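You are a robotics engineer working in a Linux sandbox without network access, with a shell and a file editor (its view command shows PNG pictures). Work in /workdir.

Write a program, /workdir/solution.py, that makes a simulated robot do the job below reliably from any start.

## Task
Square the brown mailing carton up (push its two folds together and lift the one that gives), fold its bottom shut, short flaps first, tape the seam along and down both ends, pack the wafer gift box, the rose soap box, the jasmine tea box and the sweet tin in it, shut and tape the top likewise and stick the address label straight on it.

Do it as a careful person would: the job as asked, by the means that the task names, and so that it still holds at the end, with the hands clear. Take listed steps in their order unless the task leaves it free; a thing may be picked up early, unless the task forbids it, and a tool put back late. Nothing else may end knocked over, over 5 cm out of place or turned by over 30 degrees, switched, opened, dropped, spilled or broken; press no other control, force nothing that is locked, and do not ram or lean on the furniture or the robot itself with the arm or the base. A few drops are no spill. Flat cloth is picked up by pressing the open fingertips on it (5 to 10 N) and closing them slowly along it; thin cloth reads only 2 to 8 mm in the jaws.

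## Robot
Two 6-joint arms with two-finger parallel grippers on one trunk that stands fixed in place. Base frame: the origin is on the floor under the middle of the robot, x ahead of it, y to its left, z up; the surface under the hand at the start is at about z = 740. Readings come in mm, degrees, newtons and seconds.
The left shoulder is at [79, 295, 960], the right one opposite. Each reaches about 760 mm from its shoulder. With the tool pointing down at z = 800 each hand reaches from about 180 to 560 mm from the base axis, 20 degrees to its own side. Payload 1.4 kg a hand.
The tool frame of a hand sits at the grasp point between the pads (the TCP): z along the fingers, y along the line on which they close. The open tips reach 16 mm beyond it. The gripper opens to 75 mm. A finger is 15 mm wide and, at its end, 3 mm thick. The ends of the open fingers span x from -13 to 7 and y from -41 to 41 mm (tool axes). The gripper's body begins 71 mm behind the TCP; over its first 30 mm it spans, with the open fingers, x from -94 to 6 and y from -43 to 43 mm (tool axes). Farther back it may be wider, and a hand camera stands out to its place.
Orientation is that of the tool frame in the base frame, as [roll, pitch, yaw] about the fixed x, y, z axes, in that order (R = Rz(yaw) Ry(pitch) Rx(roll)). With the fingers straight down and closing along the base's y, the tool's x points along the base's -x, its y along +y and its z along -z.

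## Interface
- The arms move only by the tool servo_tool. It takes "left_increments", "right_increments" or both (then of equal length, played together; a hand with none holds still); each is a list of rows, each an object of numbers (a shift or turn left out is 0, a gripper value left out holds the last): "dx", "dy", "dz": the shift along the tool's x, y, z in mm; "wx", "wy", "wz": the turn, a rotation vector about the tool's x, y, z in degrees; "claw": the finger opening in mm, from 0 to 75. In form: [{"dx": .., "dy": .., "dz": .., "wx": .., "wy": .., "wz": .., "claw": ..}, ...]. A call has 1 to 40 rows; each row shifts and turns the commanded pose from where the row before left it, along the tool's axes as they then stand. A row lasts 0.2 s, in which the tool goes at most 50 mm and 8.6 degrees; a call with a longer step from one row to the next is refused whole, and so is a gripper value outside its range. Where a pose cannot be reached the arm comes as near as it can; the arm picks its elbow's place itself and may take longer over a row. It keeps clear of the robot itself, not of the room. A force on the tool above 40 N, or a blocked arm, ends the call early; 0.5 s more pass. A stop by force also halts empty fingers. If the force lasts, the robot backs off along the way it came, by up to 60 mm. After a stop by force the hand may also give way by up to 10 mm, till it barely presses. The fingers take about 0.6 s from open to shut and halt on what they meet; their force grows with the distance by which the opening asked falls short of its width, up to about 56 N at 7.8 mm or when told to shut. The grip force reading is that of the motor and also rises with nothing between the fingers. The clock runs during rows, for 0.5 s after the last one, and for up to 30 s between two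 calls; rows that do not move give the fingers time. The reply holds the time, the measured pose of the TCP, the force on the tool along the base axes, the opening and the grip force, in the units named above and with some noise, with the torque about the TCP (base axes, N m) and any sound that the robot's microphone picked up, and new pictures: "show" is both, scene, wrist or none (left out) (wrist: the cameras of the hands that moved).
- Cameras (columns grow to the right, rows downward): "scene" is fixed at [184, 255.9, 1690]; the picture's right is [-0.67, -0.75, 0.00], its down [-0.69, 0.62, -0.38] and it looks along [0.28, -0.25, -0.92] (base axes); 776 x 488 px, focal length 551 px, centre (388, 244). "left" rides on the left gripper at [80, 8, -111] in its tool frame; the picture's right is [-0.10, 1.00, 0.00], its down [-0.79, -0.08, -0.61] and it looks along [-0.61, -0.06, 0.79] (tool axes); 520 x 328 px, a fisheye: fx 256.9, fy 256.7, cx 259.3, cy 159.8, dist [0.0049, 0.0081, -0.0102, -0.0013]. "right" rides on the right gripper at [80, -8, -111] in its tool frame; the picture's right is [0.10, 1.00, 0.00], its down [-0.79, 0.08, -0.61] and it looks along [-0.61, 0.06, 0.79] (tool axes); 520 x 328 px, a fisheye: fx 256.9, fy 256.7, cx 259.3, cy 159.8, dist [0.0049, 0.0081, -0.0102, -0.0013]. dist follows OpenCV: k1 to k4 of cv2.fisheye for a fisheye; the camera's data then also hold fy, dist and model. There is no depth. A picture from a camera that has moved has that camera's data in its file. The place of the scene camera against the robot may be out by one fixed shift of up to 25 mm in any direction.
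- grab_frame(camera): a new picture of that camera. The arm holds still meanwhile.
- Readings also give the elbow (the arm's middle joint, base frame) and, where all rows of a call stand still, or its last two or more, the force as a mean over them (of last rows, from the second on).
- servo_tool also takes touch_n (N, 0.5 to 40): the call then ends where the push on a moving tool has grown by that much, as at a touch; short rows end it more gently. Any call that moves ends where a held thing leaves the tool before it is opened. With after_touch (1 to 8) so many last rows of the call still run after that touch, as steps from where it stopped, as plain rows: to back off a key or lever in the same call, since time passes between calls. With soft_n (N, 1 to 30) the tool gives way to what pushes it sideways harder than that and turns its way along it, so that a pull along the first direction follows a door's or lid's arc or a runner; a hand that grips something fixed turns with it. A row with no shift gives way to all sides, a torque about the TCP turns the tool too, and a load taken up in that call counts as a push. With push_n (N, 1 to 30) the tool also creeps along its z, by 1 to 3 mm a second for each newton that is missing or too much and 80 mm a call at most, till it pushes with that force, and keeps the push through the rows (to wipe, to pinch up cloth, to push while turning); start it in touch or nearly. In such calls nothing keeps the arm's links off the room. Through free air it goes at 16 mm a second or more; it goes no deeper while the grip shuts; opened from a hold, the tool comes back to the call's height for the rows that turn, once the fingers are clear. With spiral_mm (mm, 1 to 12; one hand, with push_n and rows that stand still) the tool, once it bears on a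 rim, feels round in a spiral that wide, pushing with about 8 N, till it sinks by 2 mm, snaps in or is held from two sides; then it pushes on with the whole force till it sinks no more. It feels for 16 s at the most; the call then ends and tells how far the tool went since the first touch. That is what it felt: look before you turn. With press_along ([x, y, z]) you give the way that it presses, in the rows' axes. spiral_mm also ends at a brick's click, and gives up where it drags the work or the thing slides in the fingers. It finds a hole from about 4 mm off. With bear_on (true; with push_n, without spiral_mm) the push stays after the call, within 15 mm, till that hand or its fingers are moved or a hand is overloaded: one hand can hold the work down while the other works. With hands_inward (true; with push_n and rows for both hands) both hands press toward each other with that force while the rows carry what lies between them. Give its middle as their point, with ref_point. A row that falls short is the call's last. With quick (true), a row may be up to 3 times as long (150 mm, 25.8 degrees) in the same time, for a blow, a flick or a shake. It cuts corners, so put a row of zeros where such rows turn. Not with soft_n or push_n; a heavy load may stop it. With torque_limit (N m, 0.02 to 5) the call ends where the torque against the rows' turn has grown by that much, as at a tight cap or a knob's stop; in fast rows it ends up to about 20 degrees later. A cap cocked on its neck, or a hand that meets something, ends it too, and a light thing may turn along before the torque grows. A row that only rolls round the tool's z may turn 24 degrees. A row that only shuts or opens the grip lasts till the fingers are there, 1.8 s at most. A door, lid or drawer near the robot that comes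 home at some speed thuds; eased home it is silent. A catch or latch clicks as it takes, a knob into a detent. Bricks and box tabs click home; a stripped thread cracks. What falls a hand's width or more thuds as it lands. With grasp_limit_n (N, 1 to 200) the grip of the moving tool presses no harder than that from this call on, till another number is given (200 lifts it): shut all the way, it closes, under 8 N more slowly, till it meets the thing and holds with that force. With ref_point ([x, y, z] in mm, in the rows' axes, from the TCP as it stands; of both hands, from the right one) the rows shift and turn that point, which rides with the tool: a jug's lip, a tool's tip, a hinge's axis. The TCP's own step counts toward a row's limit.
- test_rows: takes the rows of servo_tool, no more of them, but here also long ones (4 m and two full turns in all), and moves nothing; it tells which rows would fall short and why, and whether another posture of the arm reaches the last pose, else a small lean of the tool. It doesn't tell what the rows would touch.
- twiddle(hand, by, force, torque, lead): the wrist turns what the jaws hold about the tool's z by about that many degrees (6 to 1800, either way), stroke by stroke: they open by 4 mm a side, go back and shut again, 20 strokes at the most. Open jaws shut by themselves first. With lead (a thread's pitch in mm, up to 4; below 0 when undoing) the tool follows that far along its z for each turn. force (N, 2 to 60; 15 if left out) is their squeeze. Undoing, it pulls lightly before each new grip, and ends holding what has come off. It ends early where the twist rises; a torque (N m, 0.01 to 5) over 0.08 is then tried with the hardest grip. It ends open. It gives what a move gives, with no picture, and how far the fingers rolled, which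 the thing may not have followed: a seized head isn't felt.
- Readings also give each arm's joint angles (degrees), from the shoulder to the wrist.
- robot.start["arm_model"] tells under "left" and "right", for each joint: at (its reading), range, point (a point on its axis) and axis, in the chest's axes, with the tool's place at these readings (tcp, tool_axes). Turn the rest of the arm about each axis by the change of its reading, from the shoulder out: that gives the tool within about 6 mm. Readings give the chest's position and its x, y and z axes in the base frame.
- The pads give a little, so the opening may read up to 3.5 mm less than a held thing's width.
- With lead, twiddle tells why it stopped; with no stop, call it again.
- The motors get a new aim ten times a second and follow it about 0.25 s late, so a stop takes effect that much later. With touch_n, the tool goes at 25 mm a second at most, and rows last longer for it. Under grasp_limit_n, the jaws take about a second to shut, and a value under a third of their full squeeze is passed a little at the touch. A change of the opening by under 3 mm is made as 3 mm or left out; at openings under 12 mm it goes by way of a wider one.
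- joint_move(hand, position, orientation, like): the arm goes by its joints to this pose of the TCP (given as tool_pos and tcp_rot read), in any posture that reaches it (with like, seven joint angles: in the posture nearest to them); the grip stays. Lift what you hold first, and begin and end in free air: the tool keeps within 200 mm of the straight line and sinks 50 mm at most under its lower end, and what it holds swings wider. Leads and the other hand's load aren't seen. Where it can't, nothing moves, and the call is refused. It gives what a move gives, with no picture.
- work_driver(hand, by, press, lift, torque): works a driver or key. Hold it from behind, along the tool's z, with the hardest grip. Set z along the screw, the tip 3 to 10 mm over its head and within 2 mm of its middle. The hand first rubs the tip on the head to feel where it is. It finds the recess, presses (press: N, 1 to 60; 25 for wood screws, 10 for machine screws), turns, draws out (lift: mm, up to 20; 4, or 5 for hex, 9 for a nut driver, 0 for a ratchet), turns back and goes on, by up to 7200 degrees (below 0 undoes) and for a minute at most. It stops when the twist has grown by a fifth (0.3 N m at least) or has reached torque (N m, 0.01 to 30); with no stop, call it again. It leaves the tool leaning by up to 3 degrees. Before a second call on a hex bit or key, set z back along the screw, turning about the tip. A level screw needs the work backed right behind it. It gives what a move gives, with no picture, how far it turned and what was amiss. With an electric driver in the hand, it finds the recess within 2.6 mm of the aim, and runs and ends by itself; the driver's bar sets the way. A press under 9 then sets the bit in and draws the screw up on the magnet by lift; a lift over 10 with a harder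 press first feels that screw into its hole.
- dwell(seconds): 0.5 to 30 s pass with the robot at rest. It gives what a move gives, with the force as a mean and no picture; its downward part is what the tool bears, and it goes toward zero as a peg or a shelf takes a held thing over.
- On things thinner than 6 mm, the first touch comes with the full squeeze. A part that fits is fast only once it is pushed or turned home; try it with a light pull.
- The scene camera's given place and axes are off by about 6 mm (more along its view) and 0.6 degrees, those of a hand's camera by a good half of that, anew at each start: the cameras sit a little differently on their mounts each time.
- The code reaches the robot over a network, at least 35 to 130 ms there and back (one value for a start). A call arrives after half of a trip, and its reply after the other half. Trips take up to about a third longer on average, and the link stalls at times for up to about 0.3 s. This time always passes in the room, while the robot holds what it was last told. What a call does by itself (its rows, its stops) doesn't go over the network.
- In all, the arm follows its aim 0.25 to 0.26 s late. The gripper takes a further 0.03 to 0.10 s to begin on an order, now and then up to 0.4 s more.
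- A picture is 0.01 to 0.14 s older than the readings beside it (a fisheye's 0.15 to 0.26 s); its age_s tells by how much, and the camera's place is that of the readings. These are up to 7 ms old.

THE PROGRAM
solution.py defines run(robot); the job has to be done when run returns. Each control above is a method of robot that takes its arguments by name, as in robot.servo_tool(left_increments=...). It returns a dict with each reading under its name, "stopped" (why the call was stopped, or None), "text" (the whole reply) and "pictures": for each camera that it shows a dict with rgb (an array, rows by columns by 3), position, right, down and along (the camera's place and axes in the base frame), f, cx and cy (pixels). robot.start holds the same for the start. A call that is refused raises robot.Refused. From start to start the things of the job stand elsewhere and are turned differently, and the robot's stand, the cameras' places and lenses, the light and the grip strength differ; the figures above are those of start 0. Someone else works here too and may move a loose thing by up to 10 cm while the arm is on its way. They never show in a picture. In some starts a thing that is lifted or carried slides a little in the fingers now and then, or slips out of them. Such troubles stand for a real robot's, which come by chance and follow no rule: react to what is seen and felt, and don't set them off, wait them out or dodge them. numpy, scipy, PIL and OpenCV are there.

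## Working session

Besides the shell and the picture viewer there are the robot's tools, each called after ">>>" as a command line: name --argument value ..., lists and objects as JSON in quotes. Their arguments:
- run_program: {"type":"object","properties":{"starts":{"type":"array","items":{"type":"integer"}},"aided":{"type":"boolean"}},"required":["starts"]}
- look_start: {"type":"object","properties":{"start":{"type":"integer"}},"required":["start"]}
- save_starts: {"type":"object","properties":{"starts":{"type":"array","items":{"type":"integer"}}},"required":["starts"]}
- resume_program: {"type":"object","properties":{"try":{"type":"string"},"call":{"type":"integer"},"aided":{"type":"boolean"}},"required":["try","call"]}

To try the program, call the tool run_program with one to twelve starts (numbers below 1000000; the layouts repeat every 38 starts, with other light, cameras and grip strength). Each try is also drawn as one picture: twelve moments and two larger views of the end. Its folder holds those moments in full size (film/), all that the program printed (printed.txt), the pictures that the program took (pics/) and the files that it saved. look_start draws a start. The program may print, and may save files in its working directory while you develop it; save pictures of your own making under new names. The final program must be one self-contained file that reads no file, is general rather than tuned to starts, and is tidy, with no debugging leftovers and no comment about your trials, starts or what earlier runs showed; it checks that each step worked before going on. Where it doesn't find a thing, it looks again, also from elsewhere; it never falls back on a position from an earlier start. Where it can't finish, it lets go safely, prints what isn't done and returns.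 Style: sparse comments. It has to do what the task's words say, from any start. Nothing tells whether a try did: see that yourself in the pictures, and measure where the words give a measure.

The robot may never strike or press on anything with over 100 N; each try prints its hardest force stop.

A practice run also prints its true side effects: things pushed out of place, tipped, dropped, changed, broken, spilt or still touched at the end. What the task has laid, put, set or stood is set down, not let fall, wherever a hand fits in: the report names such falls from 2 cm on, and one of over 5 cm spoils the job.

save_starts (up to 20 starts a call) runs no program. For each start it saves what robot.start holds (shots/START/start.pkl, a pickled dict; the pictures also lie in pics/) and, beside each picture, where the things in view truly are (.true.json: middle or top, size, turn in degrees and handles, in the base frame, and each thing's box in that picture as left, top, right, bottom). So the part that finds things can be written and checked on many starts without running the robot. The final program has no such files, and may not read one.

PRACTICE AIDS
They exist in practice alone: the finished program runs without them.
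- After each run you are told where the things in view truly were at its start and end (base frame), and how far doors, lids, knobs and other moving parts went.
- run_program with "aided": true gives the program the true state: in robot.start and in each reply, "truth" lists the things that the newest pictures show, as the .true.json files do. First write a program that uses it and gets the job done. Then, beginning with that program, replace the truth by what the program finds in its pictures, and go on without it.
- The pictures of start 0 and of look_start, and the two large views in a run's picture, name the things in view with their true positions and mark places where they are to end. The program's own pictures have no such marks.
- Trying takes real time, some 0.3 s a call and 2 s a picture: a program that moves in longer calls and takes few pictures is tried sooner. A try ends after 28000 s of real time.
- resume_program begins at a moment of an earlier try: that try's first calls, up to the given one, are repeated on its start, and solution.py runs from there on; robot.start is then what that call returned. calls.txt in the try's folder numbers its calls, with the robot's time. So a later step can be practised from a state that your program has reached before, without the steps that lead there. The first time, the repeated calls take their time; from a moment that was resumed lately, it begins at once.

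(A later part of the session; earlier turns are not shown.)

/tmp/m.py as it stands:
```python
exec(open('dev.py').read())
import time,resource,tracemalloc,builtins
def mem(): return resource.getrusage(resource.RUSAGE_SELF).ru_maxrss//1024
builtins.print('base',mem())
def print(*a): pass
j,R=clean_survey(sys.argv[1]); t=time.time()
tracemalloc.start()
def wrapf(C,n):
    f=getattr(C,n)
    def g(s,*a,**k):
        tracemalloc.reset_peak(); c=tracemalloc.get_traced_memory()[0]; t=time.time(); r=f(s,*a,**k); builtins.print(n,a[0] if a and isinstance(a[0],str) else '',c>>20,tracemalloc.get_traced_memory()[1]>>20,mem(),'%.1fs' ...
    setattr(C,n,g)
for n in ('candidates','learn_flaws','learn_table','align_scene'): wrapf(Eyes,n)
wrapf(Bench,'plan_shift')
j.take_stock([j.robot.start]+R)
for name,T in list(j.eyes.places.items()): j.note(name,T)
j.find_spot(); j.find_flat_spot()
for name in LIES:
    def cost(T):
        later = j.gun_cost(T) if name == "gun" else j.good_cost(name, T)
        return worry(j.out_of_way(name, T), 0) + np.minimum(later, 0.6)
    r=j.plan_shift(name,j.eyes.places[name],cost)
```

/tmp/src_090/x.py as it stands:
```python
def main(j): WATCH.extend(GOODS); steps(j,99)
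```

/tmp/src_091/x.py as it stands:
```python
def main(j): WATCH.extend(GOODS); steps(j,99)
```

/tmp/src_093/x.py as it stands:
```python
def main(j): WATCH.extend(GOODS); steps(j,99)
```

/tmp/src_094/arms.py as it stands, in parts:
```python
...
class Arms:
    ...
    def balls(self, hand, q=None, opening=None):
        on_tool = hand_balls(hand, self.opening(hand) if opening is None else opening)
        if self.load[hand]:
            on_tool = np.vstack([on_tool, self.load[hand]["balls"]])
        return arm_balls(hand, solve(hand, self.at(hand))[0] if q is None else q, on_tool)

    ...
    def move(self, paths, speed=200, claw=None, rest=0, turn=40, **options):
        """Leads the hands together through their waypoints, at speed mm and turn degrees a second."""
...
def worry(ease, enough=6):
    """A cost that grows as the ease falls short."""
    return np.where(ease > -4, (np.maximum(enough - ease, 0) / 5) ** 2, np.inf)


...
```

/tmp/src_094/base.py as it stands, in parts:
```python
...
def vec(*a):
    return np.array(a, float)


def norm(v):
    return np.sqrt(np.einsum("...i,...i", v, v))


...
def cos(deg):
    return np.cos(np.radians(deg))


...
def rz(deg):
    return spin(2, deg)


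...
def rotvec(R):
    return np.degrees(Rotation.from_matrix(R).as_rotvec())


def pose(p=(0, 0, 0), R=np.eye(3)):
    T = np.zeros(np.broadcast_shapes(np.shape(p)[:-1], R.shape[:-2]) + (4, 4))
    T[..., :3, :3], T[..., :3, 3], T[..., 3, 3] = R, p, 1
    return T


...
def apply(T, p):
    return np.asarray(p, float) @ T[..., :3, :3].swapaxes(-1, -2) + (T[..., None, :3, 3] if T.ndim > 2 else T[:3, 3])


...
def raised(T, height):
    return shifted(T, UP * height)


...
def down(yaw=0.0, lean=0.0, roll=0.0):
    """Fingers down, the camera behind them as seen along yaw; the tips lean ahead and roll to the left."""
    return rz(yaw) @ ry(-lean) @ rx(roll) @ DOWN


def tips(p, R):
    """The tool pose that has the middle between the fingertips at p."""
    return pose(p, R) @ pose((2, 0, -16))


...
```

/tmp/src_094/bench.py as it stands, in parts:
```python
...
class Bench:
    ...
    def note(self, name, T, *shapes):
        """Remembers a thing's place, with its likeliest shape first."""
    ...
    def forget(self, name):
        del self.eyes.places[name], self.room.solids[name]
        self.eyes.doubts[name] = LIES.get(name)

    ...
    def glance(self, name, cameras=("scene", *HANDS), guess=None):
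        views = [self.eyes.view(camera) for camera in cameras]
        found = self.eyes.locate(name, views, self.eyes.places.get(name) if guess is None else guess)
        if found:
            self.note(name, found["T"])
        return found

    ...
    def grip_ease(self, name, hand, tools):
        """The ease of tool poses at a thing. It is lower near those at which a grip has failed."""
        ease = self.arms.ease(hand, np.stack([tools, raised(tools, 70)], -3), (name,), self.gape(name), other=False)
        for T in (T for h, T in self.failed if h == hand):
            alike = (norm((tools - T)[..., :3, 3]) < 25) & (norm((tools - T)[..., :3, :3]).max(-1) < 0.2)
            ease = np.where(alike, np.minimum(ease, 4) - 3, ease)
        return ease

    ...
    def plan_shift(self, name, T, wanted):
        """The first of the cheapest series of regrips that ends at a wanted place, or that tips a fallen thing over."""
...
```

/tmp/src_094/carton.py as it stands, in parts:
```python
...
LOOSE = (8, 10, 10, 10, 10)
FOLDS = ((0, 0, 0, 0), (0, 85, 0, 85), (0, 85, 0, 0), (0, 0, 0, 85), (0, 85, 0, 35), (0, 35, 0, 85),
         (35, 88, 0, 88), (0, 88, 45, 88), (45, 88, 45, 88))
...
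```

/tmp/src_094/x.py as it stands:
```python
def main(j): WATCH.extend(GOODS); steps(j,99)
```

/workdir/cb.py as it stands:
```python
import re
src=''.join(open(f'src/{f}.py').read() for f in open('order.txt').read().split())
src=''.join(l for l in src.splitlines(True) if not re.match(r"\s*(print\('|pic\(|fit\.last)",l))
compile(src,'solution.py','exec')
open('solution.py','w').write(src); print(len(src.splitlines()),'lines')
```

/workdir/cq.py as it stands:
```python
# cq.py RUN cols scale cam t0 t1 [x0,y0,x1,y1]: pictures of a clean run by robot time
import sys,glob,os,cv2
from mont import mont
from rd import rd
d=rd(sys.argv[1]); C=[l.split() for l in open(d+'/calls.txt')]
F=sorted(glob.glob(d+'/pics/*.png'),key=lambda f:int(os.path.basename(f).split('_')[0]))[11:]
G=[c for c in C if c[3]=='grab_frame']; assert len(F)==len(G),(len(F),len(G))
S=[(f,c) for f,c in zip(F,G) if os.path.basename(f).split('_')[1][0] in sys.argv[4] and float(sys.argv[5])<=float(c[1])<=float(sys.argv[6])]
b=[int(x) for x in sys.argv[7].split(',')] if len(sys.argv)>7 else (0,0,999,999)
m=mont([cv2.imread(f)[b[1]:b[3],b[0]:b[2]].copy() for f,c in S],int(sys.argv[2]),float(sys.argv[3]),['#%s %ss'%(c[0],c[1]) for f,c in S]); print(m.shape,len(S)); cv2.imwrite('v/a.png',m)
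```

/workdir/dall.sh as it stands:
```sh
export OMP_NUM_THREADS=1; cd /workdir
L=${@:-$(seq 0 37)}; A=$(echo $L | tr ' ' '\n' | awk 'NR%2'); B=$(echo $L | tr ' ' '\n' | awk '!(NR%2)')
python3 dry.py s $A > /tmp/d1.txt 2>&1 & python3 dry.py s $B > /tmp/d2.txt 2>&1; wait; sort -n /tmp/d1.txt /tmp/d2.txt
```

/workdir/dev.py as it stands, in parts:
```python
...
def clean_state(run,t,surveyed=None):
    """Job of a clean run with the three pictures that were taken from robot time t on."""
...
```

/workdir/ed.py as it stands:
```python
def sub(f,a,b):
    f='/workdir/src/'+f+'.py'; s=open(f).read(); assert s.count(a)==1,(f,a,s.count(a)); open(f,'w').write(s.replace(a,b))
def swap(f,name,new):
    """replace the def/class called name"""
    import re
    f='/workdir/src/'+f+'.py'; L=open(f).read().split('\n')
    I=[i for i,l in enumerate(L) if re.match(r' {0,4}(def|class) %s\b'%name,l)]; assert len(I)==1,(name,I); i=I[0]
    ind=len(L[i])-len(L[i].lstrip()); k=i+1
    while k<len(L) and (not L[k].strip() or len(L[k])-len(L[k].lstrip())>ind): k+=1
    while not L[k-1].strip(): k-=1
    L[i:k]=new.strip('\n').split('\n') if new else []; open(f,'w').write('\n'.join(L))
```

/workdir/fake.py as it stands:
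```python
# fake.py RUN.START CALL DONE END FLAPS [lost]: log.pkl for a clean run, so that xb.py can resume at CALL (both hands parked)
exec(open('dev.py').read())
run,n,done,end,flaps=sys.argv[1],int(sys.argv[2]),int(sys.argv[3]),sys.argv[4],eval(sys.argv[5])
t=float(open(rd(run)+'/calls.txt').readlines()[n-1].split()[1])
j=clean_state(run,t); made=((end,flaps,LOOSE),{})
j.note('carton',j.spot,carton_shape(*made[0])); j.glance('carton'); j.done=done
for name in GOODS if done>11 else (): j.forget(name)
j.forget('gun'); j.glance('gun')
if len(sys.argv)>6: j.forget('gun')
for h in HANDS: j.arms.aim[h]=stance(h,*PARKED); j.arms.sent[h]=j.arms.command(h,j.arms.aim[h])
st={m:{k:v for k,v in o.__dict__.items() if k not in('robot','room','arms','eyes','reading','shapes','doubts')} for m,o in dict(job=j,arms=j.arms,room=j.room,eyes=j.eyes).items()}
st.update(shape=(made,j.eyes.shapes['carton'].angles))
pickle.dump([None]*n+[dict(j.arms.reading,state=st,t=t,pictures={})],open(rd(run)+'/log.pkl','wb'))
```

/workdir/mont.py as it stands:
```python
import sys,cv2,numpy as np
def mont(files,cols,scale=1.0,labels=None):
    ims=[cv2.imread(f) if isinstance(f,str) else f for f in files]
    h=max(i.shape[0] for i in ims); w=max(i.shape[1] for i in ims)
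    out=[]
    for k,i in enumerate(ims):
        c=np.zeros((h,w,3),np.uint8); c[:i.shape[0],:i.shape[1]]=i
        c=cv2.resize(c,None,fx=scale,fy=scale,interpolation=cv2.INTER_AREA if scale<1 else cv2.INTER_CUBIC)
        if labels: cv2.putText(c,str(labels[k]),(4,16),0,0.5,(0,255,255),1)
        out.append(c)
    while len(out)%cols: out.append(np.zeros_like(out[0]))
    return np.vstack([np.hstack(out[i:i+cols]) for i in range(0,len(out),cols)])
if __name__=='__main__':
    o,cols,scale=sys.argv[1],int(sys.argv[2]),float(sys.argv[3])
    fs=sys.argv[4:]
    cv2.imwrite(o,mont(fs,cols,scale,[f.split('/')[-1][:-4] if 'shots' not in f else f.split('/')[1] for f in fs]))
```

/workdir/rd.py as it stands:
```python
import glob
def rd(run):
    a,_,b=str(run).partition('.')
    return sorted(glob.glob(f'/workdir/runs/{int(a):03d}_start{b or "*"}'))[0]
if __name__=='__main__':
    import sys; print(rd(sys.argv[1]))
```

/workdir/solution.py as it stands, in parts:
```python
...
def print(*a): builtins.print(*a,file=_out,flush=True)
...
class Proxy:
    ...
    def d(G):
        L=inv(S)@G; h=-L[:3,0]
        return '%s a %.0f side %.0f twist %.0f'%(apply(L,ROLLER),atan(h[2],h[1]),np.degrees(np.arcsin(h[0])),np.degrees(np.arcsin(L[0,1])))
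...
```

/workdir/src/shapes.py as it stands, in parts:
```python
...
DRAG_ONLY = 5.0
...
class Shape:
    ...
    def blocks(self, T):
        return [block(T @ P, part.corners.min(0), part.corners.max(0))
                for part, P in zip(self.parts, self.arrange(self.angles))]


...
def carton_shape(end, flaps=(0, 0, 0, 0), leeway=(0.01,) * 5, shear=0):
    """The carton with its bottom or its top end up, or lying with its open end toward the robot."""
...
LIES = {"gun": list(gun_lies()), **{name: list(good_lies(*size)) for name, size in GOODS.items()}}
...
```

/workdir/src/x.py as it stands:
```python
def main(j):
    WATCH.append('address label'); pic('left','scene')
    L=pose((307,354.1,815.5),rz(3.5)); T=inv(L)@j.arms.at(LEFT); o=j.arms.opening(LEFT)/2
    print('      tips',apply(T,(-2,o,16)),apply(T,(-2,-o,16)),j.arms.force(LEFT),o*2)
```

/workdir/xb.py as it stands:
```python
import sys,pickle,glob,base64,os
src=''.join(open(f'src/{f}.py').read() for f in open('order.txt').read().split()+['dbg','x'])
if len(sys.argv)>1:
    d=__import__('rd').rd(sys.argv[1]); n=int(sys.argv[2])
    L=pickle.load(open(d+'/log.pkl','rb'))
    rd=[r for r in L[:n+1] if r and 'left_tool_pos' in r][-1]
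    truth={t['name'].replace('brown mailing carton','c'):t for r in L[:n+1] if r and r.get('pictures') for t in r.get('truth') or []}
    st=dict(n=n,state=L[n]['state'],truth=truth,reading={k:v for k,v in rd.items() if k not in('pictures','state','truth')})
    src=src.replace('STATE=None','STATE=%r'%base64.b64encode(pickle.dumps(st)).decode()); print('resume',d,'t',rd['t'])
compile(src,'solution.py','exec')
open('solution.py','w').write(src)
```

```bash
cd /workdir && export OMP_NUM_THREADS=1 && python3 - <<'E'
from ed import sub,swap
sub('bench','''        hold, turn, lean, roll, skew = np.array(list(product(range(len(shape.holds)), shape.turns, (-15, 0, 12, 25, 38, 50), *slants))).T
        grips = pose(R=rz(turn * (hold > 0))) @ tips(np.array(shape.holds)[hold], down(skew + turn * (hold == 0), lean, roll))
''','''        x, y, z, turn, cost, lean, roll, skew = vec(*[hold + style for hold in shape.holds if askew or hold[-1] < DRAG_ONLY
                                                      for style in product((-15, 0, 12, 25, 38, 50), *slants)]).T
        grips = tips(np.c_[x, y, z], down(turn + skew, lean, roll))
''')
sub('bench','''apply(raised(grips, z), balls[:, :3])) - balls[:, 3]
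                        for b in shape.blocks(pose()) for z in (0, 10)]''','''apply(raised(grips, height), balls[:, :3])) - balls[:, 3]
                        for b in shape.blocks(pose()) for height in (0, 10)]''')
sub('bench','(0.3 * hold + np.abs','(cost + np.abs')
sub('bench','''        close = (far < 130) & (places[:, 2, 2] > 0.99)
        grips, costs = self.grips(name, askew=True)
        for h in HANDS if close.any() else ():
            first = costs + worry(self.grip_ease(name, h, T @ grips))
            moves += [(first[k] + worry(self.grip_ease(name, h, places[close] @ grips[k])) + to_go[close], places[close], h, grips[k], True)
                      for k in np.argsort(first)[:25]]
''','''        grips, costs = self.grips(name, askew=True)
        for drag, h in product((True, False), HANDS):
            goals = ((far < 130) == drag) & (places[:, 2, 2] > 0.99)
            if goals.any() and (drag or min(move[0].min() for move in moves) > LAST_RESORT):
                risk = 0 if drag else np.where(costs < DRAG_ONLY, LAST_RESORT, np.inf)
                first = costs + risk + worry(self.grip_ease(name, h, T @ grips))
                moves += [(first[k] + worry(self.grip_ease(name, h, places[goals] @ grips[k])) + to_go[goals],
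                           places[goals], h, grips[k], drag) for k in np.argsort(first)[:25]]
''')
sub('bench','''cost > (30 if unfit else 6)''','''cost > (LAST_RESORT if unfit else 6)''')
sub('bench','''ELSEWHERE = (''','''LAST_RESORT = 30.0
ELSEWHERE = (''')
sub('bench',''' Grips that are askew only drag it."""''','''"""''')
sub('bench','''or that tips a fallen thing over."""''','''or that tips a fallen thing over.
        Grips that are askew drag the thing, and lift it only as a last resort."""''')
E
(python3 mc.py 0 160 > /tmp/m0.txt 2>&1 & python3 mc.py 1 160 > /tmp/m1.txt 2>&1; wait); cat /tmp/m0.txt /tmp/m1.txt
cat > /tmp/g.py <<'E'
exec(open('dev.py').read())
j=clean_state('94.58542',294)
j.note('carton',j.spot,carton_shape('bottom',FOLDS[-1],LOOSE)); j.glance('carton')
j.forget('gun')
for n in (*LIES,'feeder'): j.glance(n)
j.plan_shift('gun',j.eyes.places['gun'],j.gun_cost)
E
python3 - < /tmp/g.py | tail -1
```

```text
Traceback (most recent call last):
  File "/workdir/mc.py", line 32, in <module>
    builtins.print(seed,s,end,'lie',k,'handle',np.int_(apply(T,j.eyes.shapes['gun'].holds[0])[:2]),'rel',np.int_(apply(inv(j.spot)@T,j.eyes.shapes['gun'].holds[0])[:2]),int(heading(T)),np.int_(e))
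                                                       ~~~~~^^^^^^^^^^^^^^^^^^^^^^^^^^^^^^^^^
  File "src/base.py", line 96, in apply
    return np.asarray(p, float) @ T[..., :3, :3].swapaxes(-1, -2) + (T[..., None, :3, 3] if T.ndim > 2 else T[:3, 3])
           ~~~~~~~~~~~~~~~~~~~~~^~~~~~~~~~~~~~~~~~~~~~~~~~~~~~~~~
ValueError: matmul: Input operand 1 has a mismatch in its core dimension 0, with gufunc signature (n?,k),(k,m?)->(n?,m?) (size 3 is different from 5)
Traceback (most recent call last):
  File "/workdir/mc.py", line 32, in <module>
    builtins.print(seed,s,end,'lie',k,'handle',np.int_(apply(T,j.eyes.shapes['gun'].holds[0])[:2]),'rel',np.int_(apply(inv(j.spot)@T,j.eyes.shapes['gun'].holds[0])[:2]),int(heading(T)),np.int_(e))
                                                       ~~~~~^^^^^^^^^^^^^^^^^^^^^^^^^^^^^^^^^
  File "src/base.py", line 96, in apply
    return np.asarray(p, float) @ T[..., :3, :3].swapaxes(-1, -2) + (T[..., None, :3, 3] if T.ndim > 2 else T[:3, 3])
           ~~~~~~~~~~~~~~~~~~~~~^~~~~~~~~~~~~~~~~~~~~~~~~~~~~~~~~
ValueError: matmul: Input operand 1 has a mismatch in its core dimension 0, with gufunc signature (n?,k),(k,m?)->(n?,m?) (size 3 is different from 5)
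   shift gun right  cost 33.2 [585  -2] 128 -> [ 345 -280] 143 z [-0.3 -0.4 -0.9]
```

```bash
cd /workdir && export OMP_NUM_THREADS=1 && sed -i "s/holds\[0\])/holds[0][:3])/g" mc.py && (python3 mc.py 0 300 > /tmp/m0.txt 2>&1 & python3 mc.py 1 300 > /tmp/m1.txt 2>&1; wait); cat /tmp/m0.txt /tmp/m1.txt
echo 'def main(j): WATCH.extend(["red tape gun"]); steps(j,5)' > src/x.py; python3 fake.py 94.58542 163 4 bottom '(45,88,45,88)' lost | tail -1; python3 xb.py 94.58542 163
```

```text
68 18 bottom lie 2 handle [ 631 -523] rel [   8 -507] 160 [-93   0]
226 33 top lie 3 handle [ 712 -181] rel [ 210 -217] -162 [-89 -22]
266 15 bottom lie 3 handle [ 866 -359] rel [ 291 -445] -173 [-190 -125]
294 4 top lie 1 handle [ 788 -162] rel [ 317 -235] -168 [-126  -72]
inf 4 >12 7 of 150
13 34 top lie 3 handle [ 703 -351] rel [ 172 -383] 172 [-78  -7]
31 20 top lie 2 handle [ 231 -253] rel [-108  -83] -63 [-8 -5]
183 36 top lie 2 handle [ 191 -255] rel [-275 -117] -49 [-10  -6]
inf 3 >12 6 of 150
   gun [(168, 0.88, 45, 0), (63, 0.28, 11, 3), (45, 0.3, 18, 3)] [585  -2] 128 []
resume /workdir/runs/094_start58542 t 294.5
```

>>> resume_program --try "094_start58542" --call 163 --aided true

```text
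start 58542: the program ran to its end; ended at 518 s after 142 calls; force stops 0; side effects: none; picture: runs/098_start58542/film.png
truly, at the start (base frame, mm): brown mailing carton middle [380.0, 47.0, 742.0], turned -83.0 degrees; wafer gift box middle [538.0, 355.0, 757.0], turned 114.0 degrees; brown mailing carton inside top [335.0, 41.0, 818.0], turned -83.0 degrees; rose soap box middle [593.0, 25.0, 755.0], turned -87.0 degrees; jasmine tea box middle [552.0, 198.0, 759.0], turned -15.0 degrees; sweet tin middle [600.0, -132.0, 757.0], turned 80.0 degrees; address label middle [278.0, 291.0, 815.0], turned -83.0 degrees; red tape gun middle [446.0, -359.0, 769.0], turned 17.0 degrees; label feeder middle [304.0, 294.0, 777.0], turned -83.0 degrees; brown mailing carton right bottom flap middle [318.0, -142.0, 744.0], turned to -0.0 degrees (shut 90.0, open 0.0); brown mailing carton back bottom flap middle [311.0, -113.0, 751.0], turned to 0.0 degrees (shut 90.0, open 0.0); brown mailing carton right wall middle [402.0, -132.0, 744.0], turned to 2.0 degrees (shut 90.0, open 0.0); brown mailing carton back wall middle [399.0, -102.0, 751.0], turned to 178.0 degrees (shut 90.0, open 0.0); yellow t-shirt middle [474.0, 739.0, 762.0], its own corners (two of the hem, then the upper outer ends) [[428.0, 710.0, 743.0], [478.0, 746.0, 742.0], [515.0, 682.0, 741.0], [416.0, 848.0, 741.0]], the middle of its top edge [515.0, 780.0, 742.0], 22% lying open; brown mailing carton back top flap middle [487.0, -90.0, 751.0], turned to 0.0 degrees (shut 90.0, open 0.0)
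truly, at the end (base frame, mm): brown mailing carton middle [484.0, -38.0, 866.0], turned 100.0 degrees; wafer gift box middle [538.0, 355.0, 757.0], turned 114.0 degrees; brown mailing carton inside top [408.0, -51.0, 911.0], turned 100.0 degrees; rose soap box middle [643.0, 99.0, 755.0], turned -71.0 degrees; jasmine tea box middle [552.0, 198.0, 759.0], turned -15.0 degrees; sweet tin middle [600.0, -132.0, 757.0], turned 80.0 degrees; address label middle [278.0, 291.0, 815.0], turned -83.0 degrees; label feeder middle [304.0, 294.0, 777.0], turned -83.0 degrees; red tape gun middle [345.0, -287.0, 769.0], turned 164.0 degrees; brown mailing carton left wall middle [425.0, -155.0, 866.0], turned to 88.6 degrees (shut 90.0, open 0.0); brown mailing carton left bottom flap middle [420.0, -117.0, 913.0], turned to 90.0 degrees (shut 90.0, open 0.0); brown mailing carton left top flap middle [425.0, -154.0, 782.0], turned to 1.2 degrees (shut 90.0, open 0.0); brown mailing carton back wall middle [332.0, -60.0, 866.0], turned to 91.4 degrees (shut 90.0, open 0.0); brown mailing carton back bottom flap middle [369.0, -54.0, 917.0], turned to 90.3 degrees (shut 90.0, open 0.0); brown mailing carton right wall middle [390.0, 56.0, 866.0], turned to 88.6 degrees (shut 90.0, open 0.0); brown mailing carton front bottom flap middle [446.0, -45.0, 917.0], turned to 90.3 degrees (shut 90.0, open 0.0)
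truly, parts that move: brown mailing carton right bottom flap turns from 90 (shut) to 0 (open) degrees: -0 at the start, -0.4 to 147.3 on the way, 90.1 at the end; brown mailing carton back bottom flap turns from 90 (shut) to 0 (open) degrees: 0 at the start, -19.6 to 90.3 on the way, 90.3 at the end; brown mailing carton right wall turns from 90 (shut) to 0 (open) degrees: 2 at the start, 2 to 135 on the way, 88.6 at the end; brown mailing carton back wall turns from 90 (shut) to 0 (open) degrees: 178 at the start, 45 to 178 on the way, 91.4 at the end; brown mailing carton back top flap turns from 90 (shut) to 0 (open) degrees: 0 at the start, -0.7 to 1.5 on the way, 1.1 at the end; brown mailing carton left bottom flap turns from 90 (shut) to 0 (open) degrees: 0 at the start, -0.1 to 144.7 on the way, 90 at the end; brown mailing carton left wall turns from 90 (shut) to 0 (open) degrees: 2 at the start, 2 to 135 on the way, 88.6 at the end; brown mailing carton front bottom flap turns from 90 (shut) to 0 (open) degrees: 0 at the start, -0.2 to 90.3 on the way, 90.3 at the end
```

```bash
cd /workdir && export OMP_NUM_THREADS=1 && grep -E "shift|===|pick/grip|put" runs/098_start58542/out.txt | cut -c1-150 | head -30
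echo 'def main(j): WATCH.extend(["address label"]); steps(j,99,4)' > src/x.py; python3 fake.py 94.23515 674 13 top '(90,90,90,90)' | tail -1; python3 xb.py 94.23515 674
```

```text
   shift gun right  cost 33.2 [585  -2] 128 -> [ 345 -280] 143 z [-0.3 -0.4 -0.9]
#173 pick/grip r t 310.2 [625 -10 794] e [ 0 15 30] F [1.8 1.9 3.3] op 21.8
#175 put/travel r t 318.4 [ 383 -292  838] e [-3  1  8] F [-1.9  0.4 -5. ] op 21.8
#176 put/settle r t 319.7 [ 385 -291  797] e [-2  2 13] F [-0.3  0.2 -2.3] op 21.8
#177 put/settle r t 320.7 [ 382 -293  791] e [-2  2 12] F [-1.4 -0.1 -3.3] op 21.8
#178 bring/put r t 322.1 [ 382 -294  788] e [-2  1 24] F [-4.4  2.2 19.5] op 21.8
#179 put/grip r t 323.1 [ 378 -294  776] e [-6  2 11] F [-0.   0.4  4.5] op 55.7
#180 bring/put r t 324.3 [ 381 -293  845] e [-5  0  5] F [-0.3 -0.7 -2.6] op 55.7
   shifted -1.058497303521282
#215 pick/grip r t 373.2 [ 387 -290  764] e [-5  1 -3] F [ 0.8 -0.1  0.7] op 22.0
#241 put/travel r t 420.8 [ 390 -289  825] e [-4  1 -5] F [-1.4  0.6 -4.3] op 21.8
#242 put/settle r t 422.1 [ 391 -289  782] e [-3  0 -2] F [-0.2  0.7 -4.2] op 21.8
#243 tape/put r t 423.9 [ 385 -288  769] e [-8  2  0] F [ 6.6 -1.4 -1.2] op 21.8
#244 put/grip r t 424.8 [ 388 -289  767] e [-6  1 -2] F [ 0.8 -0.1  0.4] op 55.7
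#245 tape/put r t 426.0 [ 389 -288  832] e [-4  1 -8] F [-1.7  0.3 -1.5] op 55.7
=== 4 seal ['bottom'] round at call 245
#278 pick/grip r t 475.6 [ 386 -286  765] e [-3  0 -3] F [0.5 0.5 1. ] op 21.8
#297 put/travel r t 510.9 [ 389 -285  828] e [-3  1 -2] F [-5.1  0.6 -3.5] op 21.8
#298 put/settle r t 512.2 [ 389 -285  782] e [-2  1 -2] F [ 0.5  0.  -4.3] op 21.8
#299 tape/put r t 513.8 [ 393 -285  766] e [ 2  0 -3] F [-0.6  0.9  1. ] op 21.8
#300 put/grip r t 514.8 [ 388 -285  764] e [-3  0 -5] F [ 0.2 -0.1  0. ] op 55.7
#301 tape/put r t 516.0 [ 388 -285  832] e [-4  1 -8] F [-0.1 -0.3 -0.8] op 55.7
=== 4 seal ['bottom'] round at call 301
=== 4 seal ['bottom'] done at call 305 (no readings)
=== end at call 305 (no readings)
   gun [(235, 0.8, 45, 0), (90, 0.33, 58, 2), (72, 0.31, 15, 2)] [ 549 -239] 61 []
resume /workdir/runs/094_start23515 t 1143.5
```

>>> resume_program --try "094_start23515" --call 674 --aided true

```text
start 23515: the program ran to its end; ended at 1249 s after 78 calls; force stops 0; side effects: none; picture: runs/099_start23515/film.png
truly, at the start (base frame, mm): brown mailing carton middle [399.0, 69.0, 742.0], turned -106.0 degrees; wafer gift box middle [450.0, 381.0, 757.0], turned 105.0 degrees; brown mailing carton inside top [356.0, 81.0, 818.0], turned -106.0 degrees; rose soap box middle [589.0, 109.0, 755.0], turned 166.0 degrees; jasmine tea box middle [638.0, 371.0, 759.0], turned -160.0 degrees; sweet tin middle [616.0, -54.0, 757.0], turned 107.0 degrees; address label middle [304.0, 348.0, 815.0], turned -87.0 degrees; label feeder middle [330.0, 349.0, 777.0], turned -87.0 degrees; brown mailing carton back bottom flap middle [272.0, -50.0, 751.0], turned to 0.0 degrees (shut 90.0, open 0.0); brown mailing carton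 back wall middle [357.0, -75.0, 751.0], turned to 178.0 degrees (shut 90.0, open 0.0); brown mailing carton front bottom flap middle [313.0, 94.0, 742.0], turned to 0.0 degrees (shut 90.0, open 0.0); brown mailing carton left bottom flap middle [326.0, 121.0, 748.0], turned to 0.0 degrees (shut 90.0, open 0.0); brown mailing carton back top flap middle [442.0, -100.0, 751.0], turned to 0.0 degrees (shut 90.0, open 0.0); brown mailing carton left wall middle [407.0, 98.0, 748.0], turned to 2.0 degrees (shut 90.0, open 0.0); brown mailing carton front top flap middle [484.0, 44.0, 742.0], turned to 0.0 degrees (shut 90.0, open 0.0); brown mailing carton left top flap middle [489.0, 74.0, 748.0], turned to 0.0 degrees (shut 90.0, open 0.0)
truly, at the end (base frame, mm): brown mailing carton middle [341.0, -87.0, 792.0], turned 116.0 degrees; address label middle [388.0, -64.0, 845.0], turned -154.0 degrees; label feeder middle [330.0, 349.0, 777.0], turned -87.0 degrees; red tape gun middle [512.0, -319.0, 769.0], turned 16.0 degrees; brown mailing carton left top flap middle [439.0, -114.0, 839.0], turned to 90.0 degrees (shut 90.0, open 0.0); brown mailing carton left wall middle [456.0, -148.0, 792.0], turned to 88.9 degrees (shut 90.0, open 0.0); brown mailing carton front top flap middle [375.0, -70.0, 843.0], turned to 90.3 degrees (shut 90.0, open 0.0); brown mailing carton right wall middle [362.0, 44.0, 792.0], turned to 88.9 degrees (shut 90.0, open 0.0); brown mailing carton back top flap middle [443.0, -34.0, 843.0], turned to 90.2 degrees (shut 90.0, open 0.0); brown mailing carton right top flap middle [379.0, 10.0, 839.0], turned to 90.0 degrees (shut 90.0, open 0.0)
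truly, parts that move: brown mailing carton back bottom flap turns from 90 (shut) to 0 (open) degrees: 0 at the start, 0 to 90 on the way, 90 at the end; brown mailing carton back wall turns from 90 (shut) to 0 (open) degrees: 178 at the start, 91.1 to 178 on the way, 91.1 at the end; brown mailing carton front bottom flap turns from 90 (shut) to 0 (open) degrees: 0 at the start, 0 to 90 on the way, 90 at the end; brown mailing carton left bottom flap turns from 90 (shut) to 0 (open) degrees: 0 at the start, 0 to 0 on the way, 0 at the end; brown mailing carton back top flap turns from 90 (shut) to 0 (open) degrees: 0 at the start, 0 to 90.3 on the way, 90.2 at the end; brown mailing carton left wall turns from 90 (shut) to 0 (open) degrees: 2 at the start, 2 to 88.9 on the way, 88.9 at the end; brown mailing carton front top flap turns from 90 (shut) to 0 (open) degrees: 0 at the start, 0 to 90.3 on the way, 90.3 at the end; brown mailing carton left top flap turns from 90 (shut) to 0 (open) degrees: 0 at the start, 0 to 90 on the way, 90 at the end
```

```bash
cd /workdir && export OMP_NUM_THREADS=1; cp -r src /tmp/src_099; cat ends.py; python3 - 094 < ends.py; cp v/a.png v/b.png; awk '{print $1,$2,$4}' runs/094_start48933/calls.txt | grep joint_move | tr '\n' ';'; python3 cq.py 94.48933 5 0.75 s 1130 1300 400,100,776,440
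```

```text
# ends.py RUN: last scene picture of each start, cropped round the carton
import sys,glob,os,json,cv2,numpy as np
from mont import mont
I=[];N=[]
for d in sorted(glob.glob('runs/%s_start*'%sys.argv[1])):
    for cam in ('scene','left','right'):
        F=sorted([f for f in glob.glob(d+'/pics/*_%s.png'%cam)],key=lambda f:int(os.path.basename(f).split('_')[0]))
        if cam!='scene':
            F=[f for f in F[-12:] if np.linalg.norm(np.array(json.load(open(f[:-3]+'json'))['position'])-json.load(open(F[4][:-3]+'json'))['position'])<25]
        f=F[-1]; c=json.load(open(f[:-3]+'json')); im=cv2.imread(f)
        p=np.array([c['right'],c['down'],c['along']])@(np.array([415,-55,820])-c['position'])
        if cam=='scene': q=p[:2]/p[2]*c['f']+(c['cx'],c['cy']); r=int(175/p[2]*c['f'])
        else: q=p[:2]/np.hypot(*p[:2])*np.arctan2(np.hypot(*p[:2]),p[2])*c['f']+(c['cx'],c['cy']); r=75
        I.append(cv2.resize(cv2.getRectSubPix(im,(2*r,2*r),tuple(q)),(230,230),interpolation=cv2.INTER_CUBIC)); N.append(d.split('start')[1]+cam[0])
cv2.imwrite('v/a.png',mont(I,6,1,N))
320 554.9 joint_move;321 555.6 joint_move;671 1141.0 joint_move;672 1141.7 joint_move;831 1289.6 joint_move;832 1290.4 joint_move;(1020, 1410, 3) 20
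```

View /workdir/v/b.png

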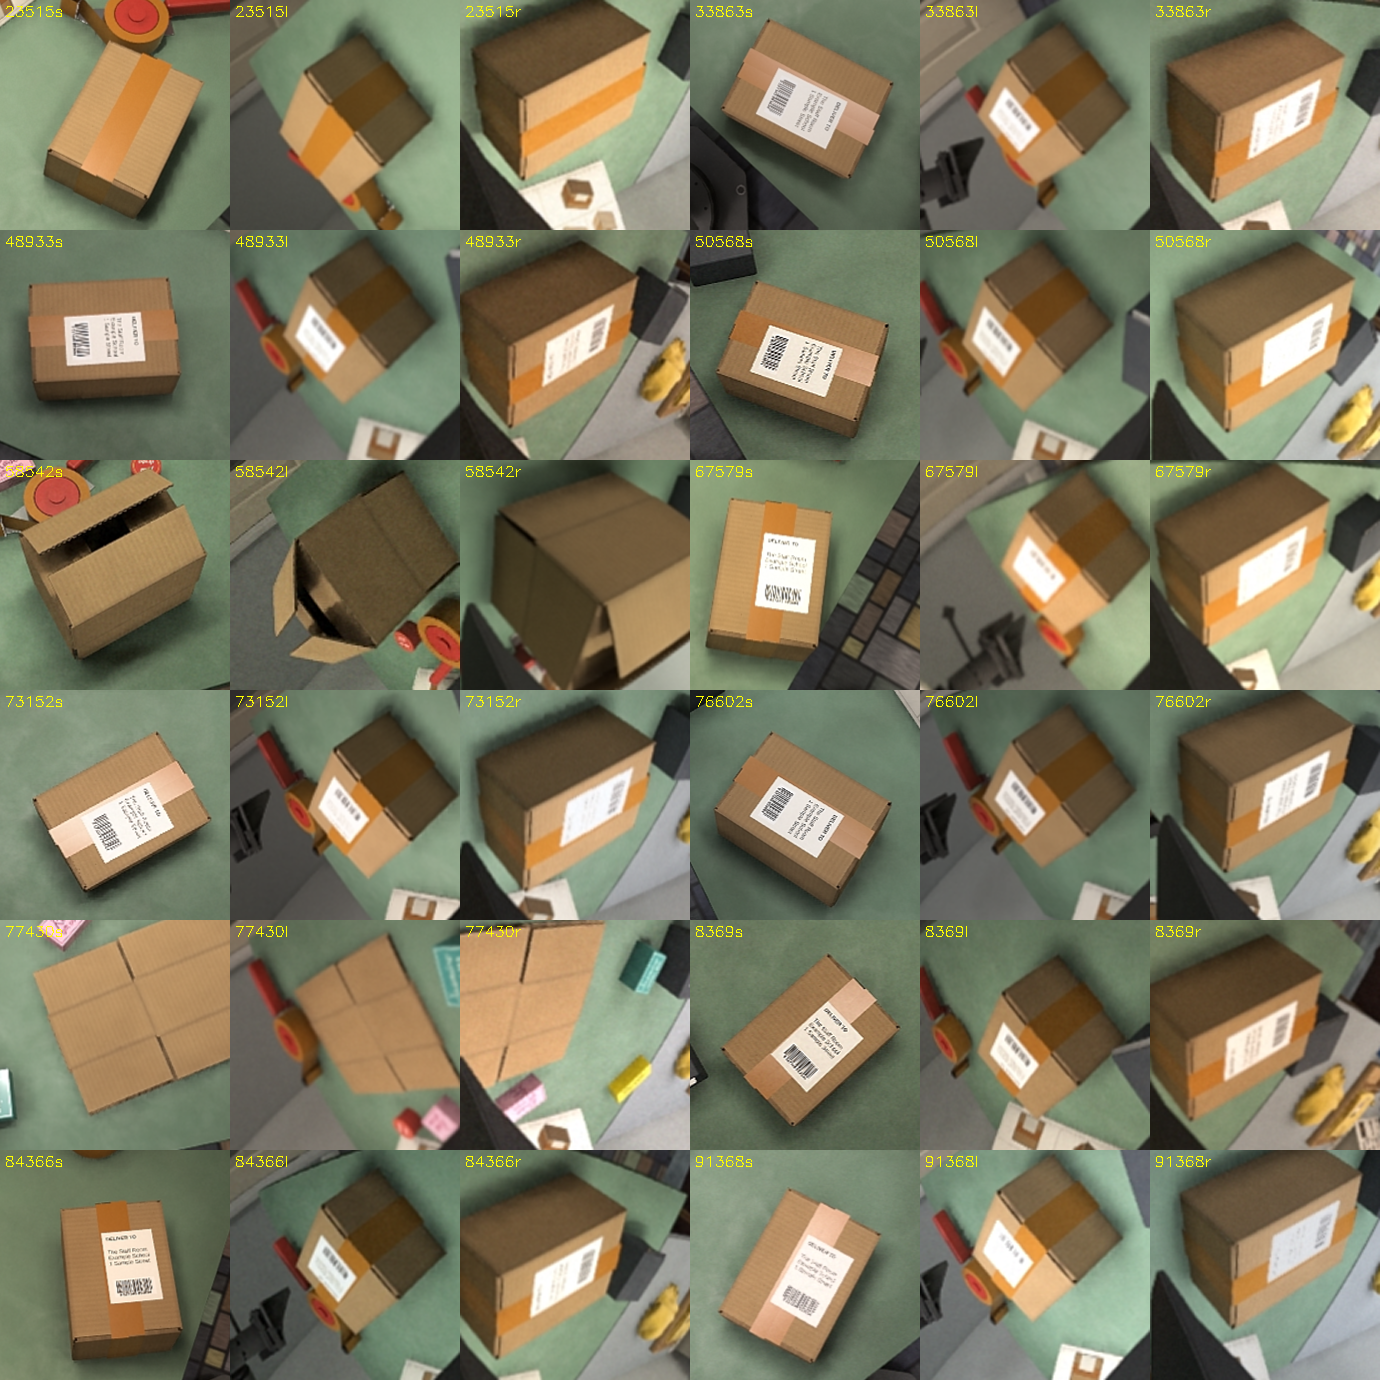

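View /workdir/v/a.png

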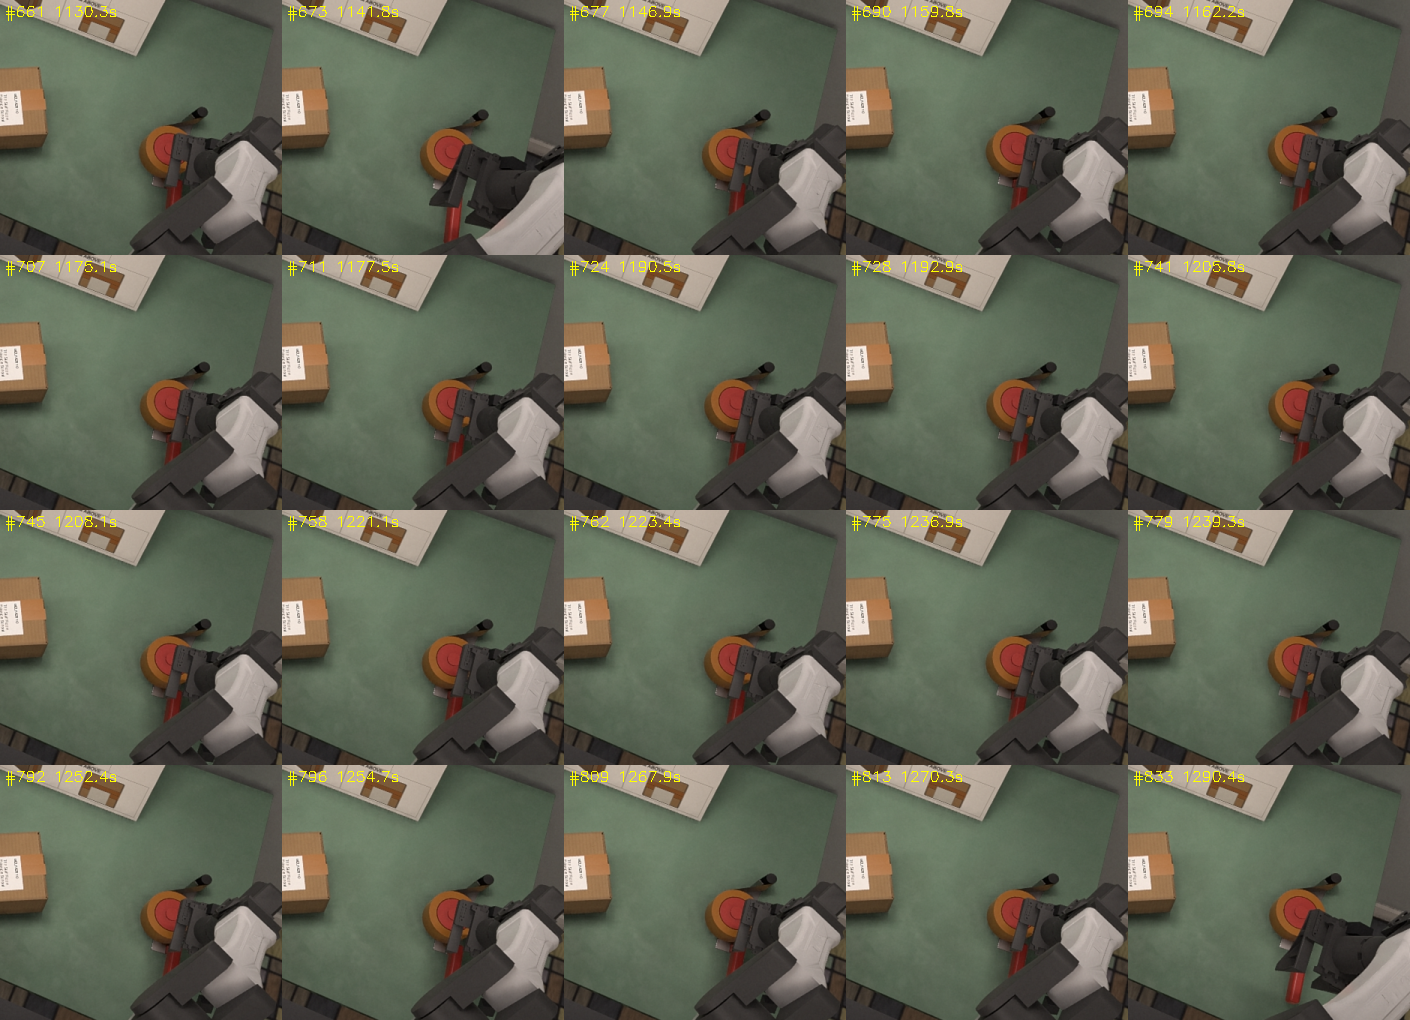

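```bash
cd /workdir && export OMP_NUM_THREADS=1 && python3 - <<'E'
from ed import sub
sub('tape','''            return np.where((norm(miss[:, :3, 3]) < 20) & (miss[:, 0, 0] > cos(10)), 0, np.inf)
''','''            excess = np.hypot(norm(miss[:, :3, 3]), 2 * norm(rotvec(miss[:, :3, :3]))) - 25
            return np.where(excess < 0, excess / 3, np.inf)
''')
E
python3 - 94.77430 < /tmp/m.py 2>&1 | tail -14 | tr '\n' ';'; echo 'def main(j): WATCH.extend(GOODS); steps(j,99)' > src/x.py; python3 xb.py && FAST=1 timeout 520 sh dall.sh | cut -c1-150 | grep -v "steps 16 |$"
```

```text
candidates leaflet 56 162 290 7.4s;candidates gun 56 101 290 1.0s;candidates wafer gift box 56 86 290 0.5s;candidates rose soap box 56 86 290 0.4s;candidates jasmine tea box 56 86 290 0.4s;candidates sweet tin 56 84 290 0.3s;align_scene  20 69 290 0.4s;learn_flaws  56 167 290 13.1s;learn_table  57 79 290 0.1s;plan_shift gun 0 123 307 0.6s;plan_shift wafer gift box 0 50 307 1.3s;plan_shift rose soap box 1 43 307 1.3s;plan_shift jasmine tea box 1 43 307 1.4s;plan_shift sweet tin 1 96 307 5.7s;0 spot [410. -50.] steps 13 | TypeError: dry.<locals>.<lambda>() |
1 spot [410. -50.] steps 13 | TypeError: dry.<locals>.<lambda>() |
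2 spot [410. -50.] steps 13 | TypeError: dry.<locals>.<lambda>() |
3 spot [ 380. -120.] steps 13 |   slide the carton -1.3 (40 (90 70 |  ease left -1: spare 14 at 0 [-46 63 48 50 110 0]; feeder -3 at [ 8 26 | TypeErro
4 spot [410. -50.] steps 13 | TypeError: dry.<locals>.<lambda>() |
5 spot [410. -50.] steps 13 | TypeError: dry.<locals>.<lambda>() |
6 spot [410. -50.] steps 13 | TypeError: dry.<locals>.<lambda>() |
7 spot [410. -70.] steps 13 |  shift rose soap box left drag cost 8.2 [740 75] 64 -> [695 105] 18 z  | DRY drew rose soap box |  shift rose soap box l
8 spot [410. -50.] steps 13 |   get at the folds -1.1 {'left': ( |  ease right -0: spare 31 at 2 [-2 27 98 56 52 -2]; gun -1 at [ 0 17];  | TypeError:
9 spot [410. -60.] steps 13 | TypeError: dry.<locals>.<lambda>() |
10 spot [410. -50.] steps 13 | TypeError: dry.<locals>.<lambda>() |
11 spot [410. -50.] steps 13 | TypeError: dry.<locals>.<lambda>() |
12 spot [450. -90.] steps 13 |  shift jasmine tea box left drag cost 10.5 [675 2] -38 -> [695 105] -5 | TypeError: dry.<locals>.<lambda>() |
13 spot [410. -50.] steps 13 | TypeError: dry.<locals>.<lambda>() |
14 spot [410. -50.] steps 13 | TypeError: dry.<locals>.<lambda>() |
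15 spot [440. -40.] steps 13 |  shift rose soap box left drag cost 6.1 [696 52] 82 -> [695 70] 142 z  | DRY drew rose soap box | TypeError: dry.<local
16 spot [410. -50.] steps 13 | TypeError: dry.<locals>.<lambda>() |
17 spot [440. -30.] steps 13 | TypeError: dry.<locals>.<lambda>() |
18 spot [450. -50.] steps 13 | TypeError: dry.<locals>.<lambda>() |
19 spot [410. -50.] steps 13 | TypeError: dry.<locals>.<lambda>() |
20 spot [ 340. -170.] steps 13 |   stand the carton up 1.9 (20 35 5 | TypeError: dry.<locals>.<lambda>() |
21 spot [410. -70.] steps 13 | TypeError: dry.<locals>.<lambda>() |
22 spot [410. -50.] steps 13 | TypeError: dry.<locals>.<lambda>() |
23 spot [420. -60.] steps 13 | TypeError: dry.<locals>.<lambda>() |
24 spot [410. -50.] steps 13 |   get at the folds 0.6 {'left': (0 | TypeError: dry.<locals>.<lambda>() |
25 spot [410. -90.] steps 13 | TypeError: dry.<locals>.<lambda>() |
26 spot [410. -50.] steps 13 | TypeError: dry.<locals>.<lambda>() |
27 spot [410. -50.] steps 13 | TypeError: dry.<locals>.<lambda>() |
28 spot [410. -50.] steps 13 |   get at the folds 0.4 {'left': (0 | TypeError: dry.<locals>.<lambda>() |
29 spot [410. -50.] steps 13 | TypeError: dry.<locals>.<lambda>() |
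30 spot [410. -50.] steps 13 | TypeError: dry.<locals>.<lambda>() |
31 spot [410. -50.] steps 13 | TypeError: dry.<locals>.<lambda>() |
32 spot [410. -50.] steps 13 | TypeError: dry.<locals>.<lambda>() |
33 spot [440. -50.] steps 13 | TypeError: dry.<locals>.<lambda>() |
34 spot [410. -50.] steps 13 | TypeError: dry.<locals>.<lambda>() |
35 spot [410. -50.] steps 13 | TypeError: dry.<locals>.<lambda>() |
36 spot [410. -50.] steps 13 | TypeError: dry.<locals>.<lambda>() |
37 spot [410. -60.] steps 13 | TypeError: dry.<locals>.<lambda>() |
```

```bash
cd /workdir && export OMP_NUM_THREADS=1 && grep -n "label_near" dry.py | cut -c1-200; sed -i 's/label_near=lambda L:/label_near=lambda L,*c:/' dry.py; FAST=1 sh dall.sh 2 22 24 34 37 31 | cut -c1-150; python3 cb.py && python3 /tmp/un.py && cp solution.py /tmp/solution_100.py && cp -r src /tmp/src_100 && cat > pickstarts.py <<'E'
import random,glob,sys
used={int(d.split('start')[1].split('_')[0]) for d in glob.glob('/workdir/runs/*_start*')}|set(range(48))
r=random.SystemRandom(); out=[]
while len(out)<int(sys.argv[1]):
    s=r.randrange(400,99999)
    if s not in used and s%38 not in [o%38 for o in out]: out.append(s)
print(out,[o%38 for o in out])
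E
python3 pickstarts.py 10
```

```text
38:    ns['Labeller'].label_hold=lambda j,s,c:(s,(0,0,0)); ns['Labeller'].label_near=lambda j,L:np.zeros(3) if j.label_pressed or L[2,3]<830 else None
2 spot [410. -50.] steps 13 | TypeError: dry.<locals>.<lambda>() |
22 spot [410. -50.] steps 13 | TypeError: dry.<locals>.<lambda>() |
24 spot [410. -50.] steps 13 |   get at the folds 0.6 {'left': (0 | TypeError: dry.<locals>.<lambda>() |
31 spot [410. -50.] steps 13 | TypeError: dry.<locals>.<lambda>() |
34 spot [410. -50.] steps 13 | TypeError: dry.<locals>.<lambda>() |
37 spot [410. -60.] steps 13 | TypeError: dry.<locals>.<lambda>() |
2293 lines
unused def run
[]
[24220, 4873, 41032, 82587, 42941, 23306, 80640, 68894, 86837, 43235] [14, 9, 30, 13, 1, 12, 4, 0, 7, 29]
```

```bash
cd /workdir && export OMP_NUM_THREADS=1 && sed -i 's/label_near=lambda j,L:/label_near=lambda j,L,*c:/' dry.py; python3 xb.py; FAST=1 sh dall.sh 2 22 24 34 37 31 | cut -c1-150; python3 cb.py && cmp solution.py /tmp/solution_100.py
```

```text
2 spot [410. -50.] steps 16 |
22 spot [410. -50.] steps 16 |
24 spot [410. -50.] steps 16 |   get at the folds 0.6 {'left': (0 |
31 spot [410. -50.] steps 16 |
34 spot [410. -50.] steps 16 |
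37 spot [410. -60.] steps 16 |   take the label 1.9 (80 -30 -1 50 |
2293 lines
```

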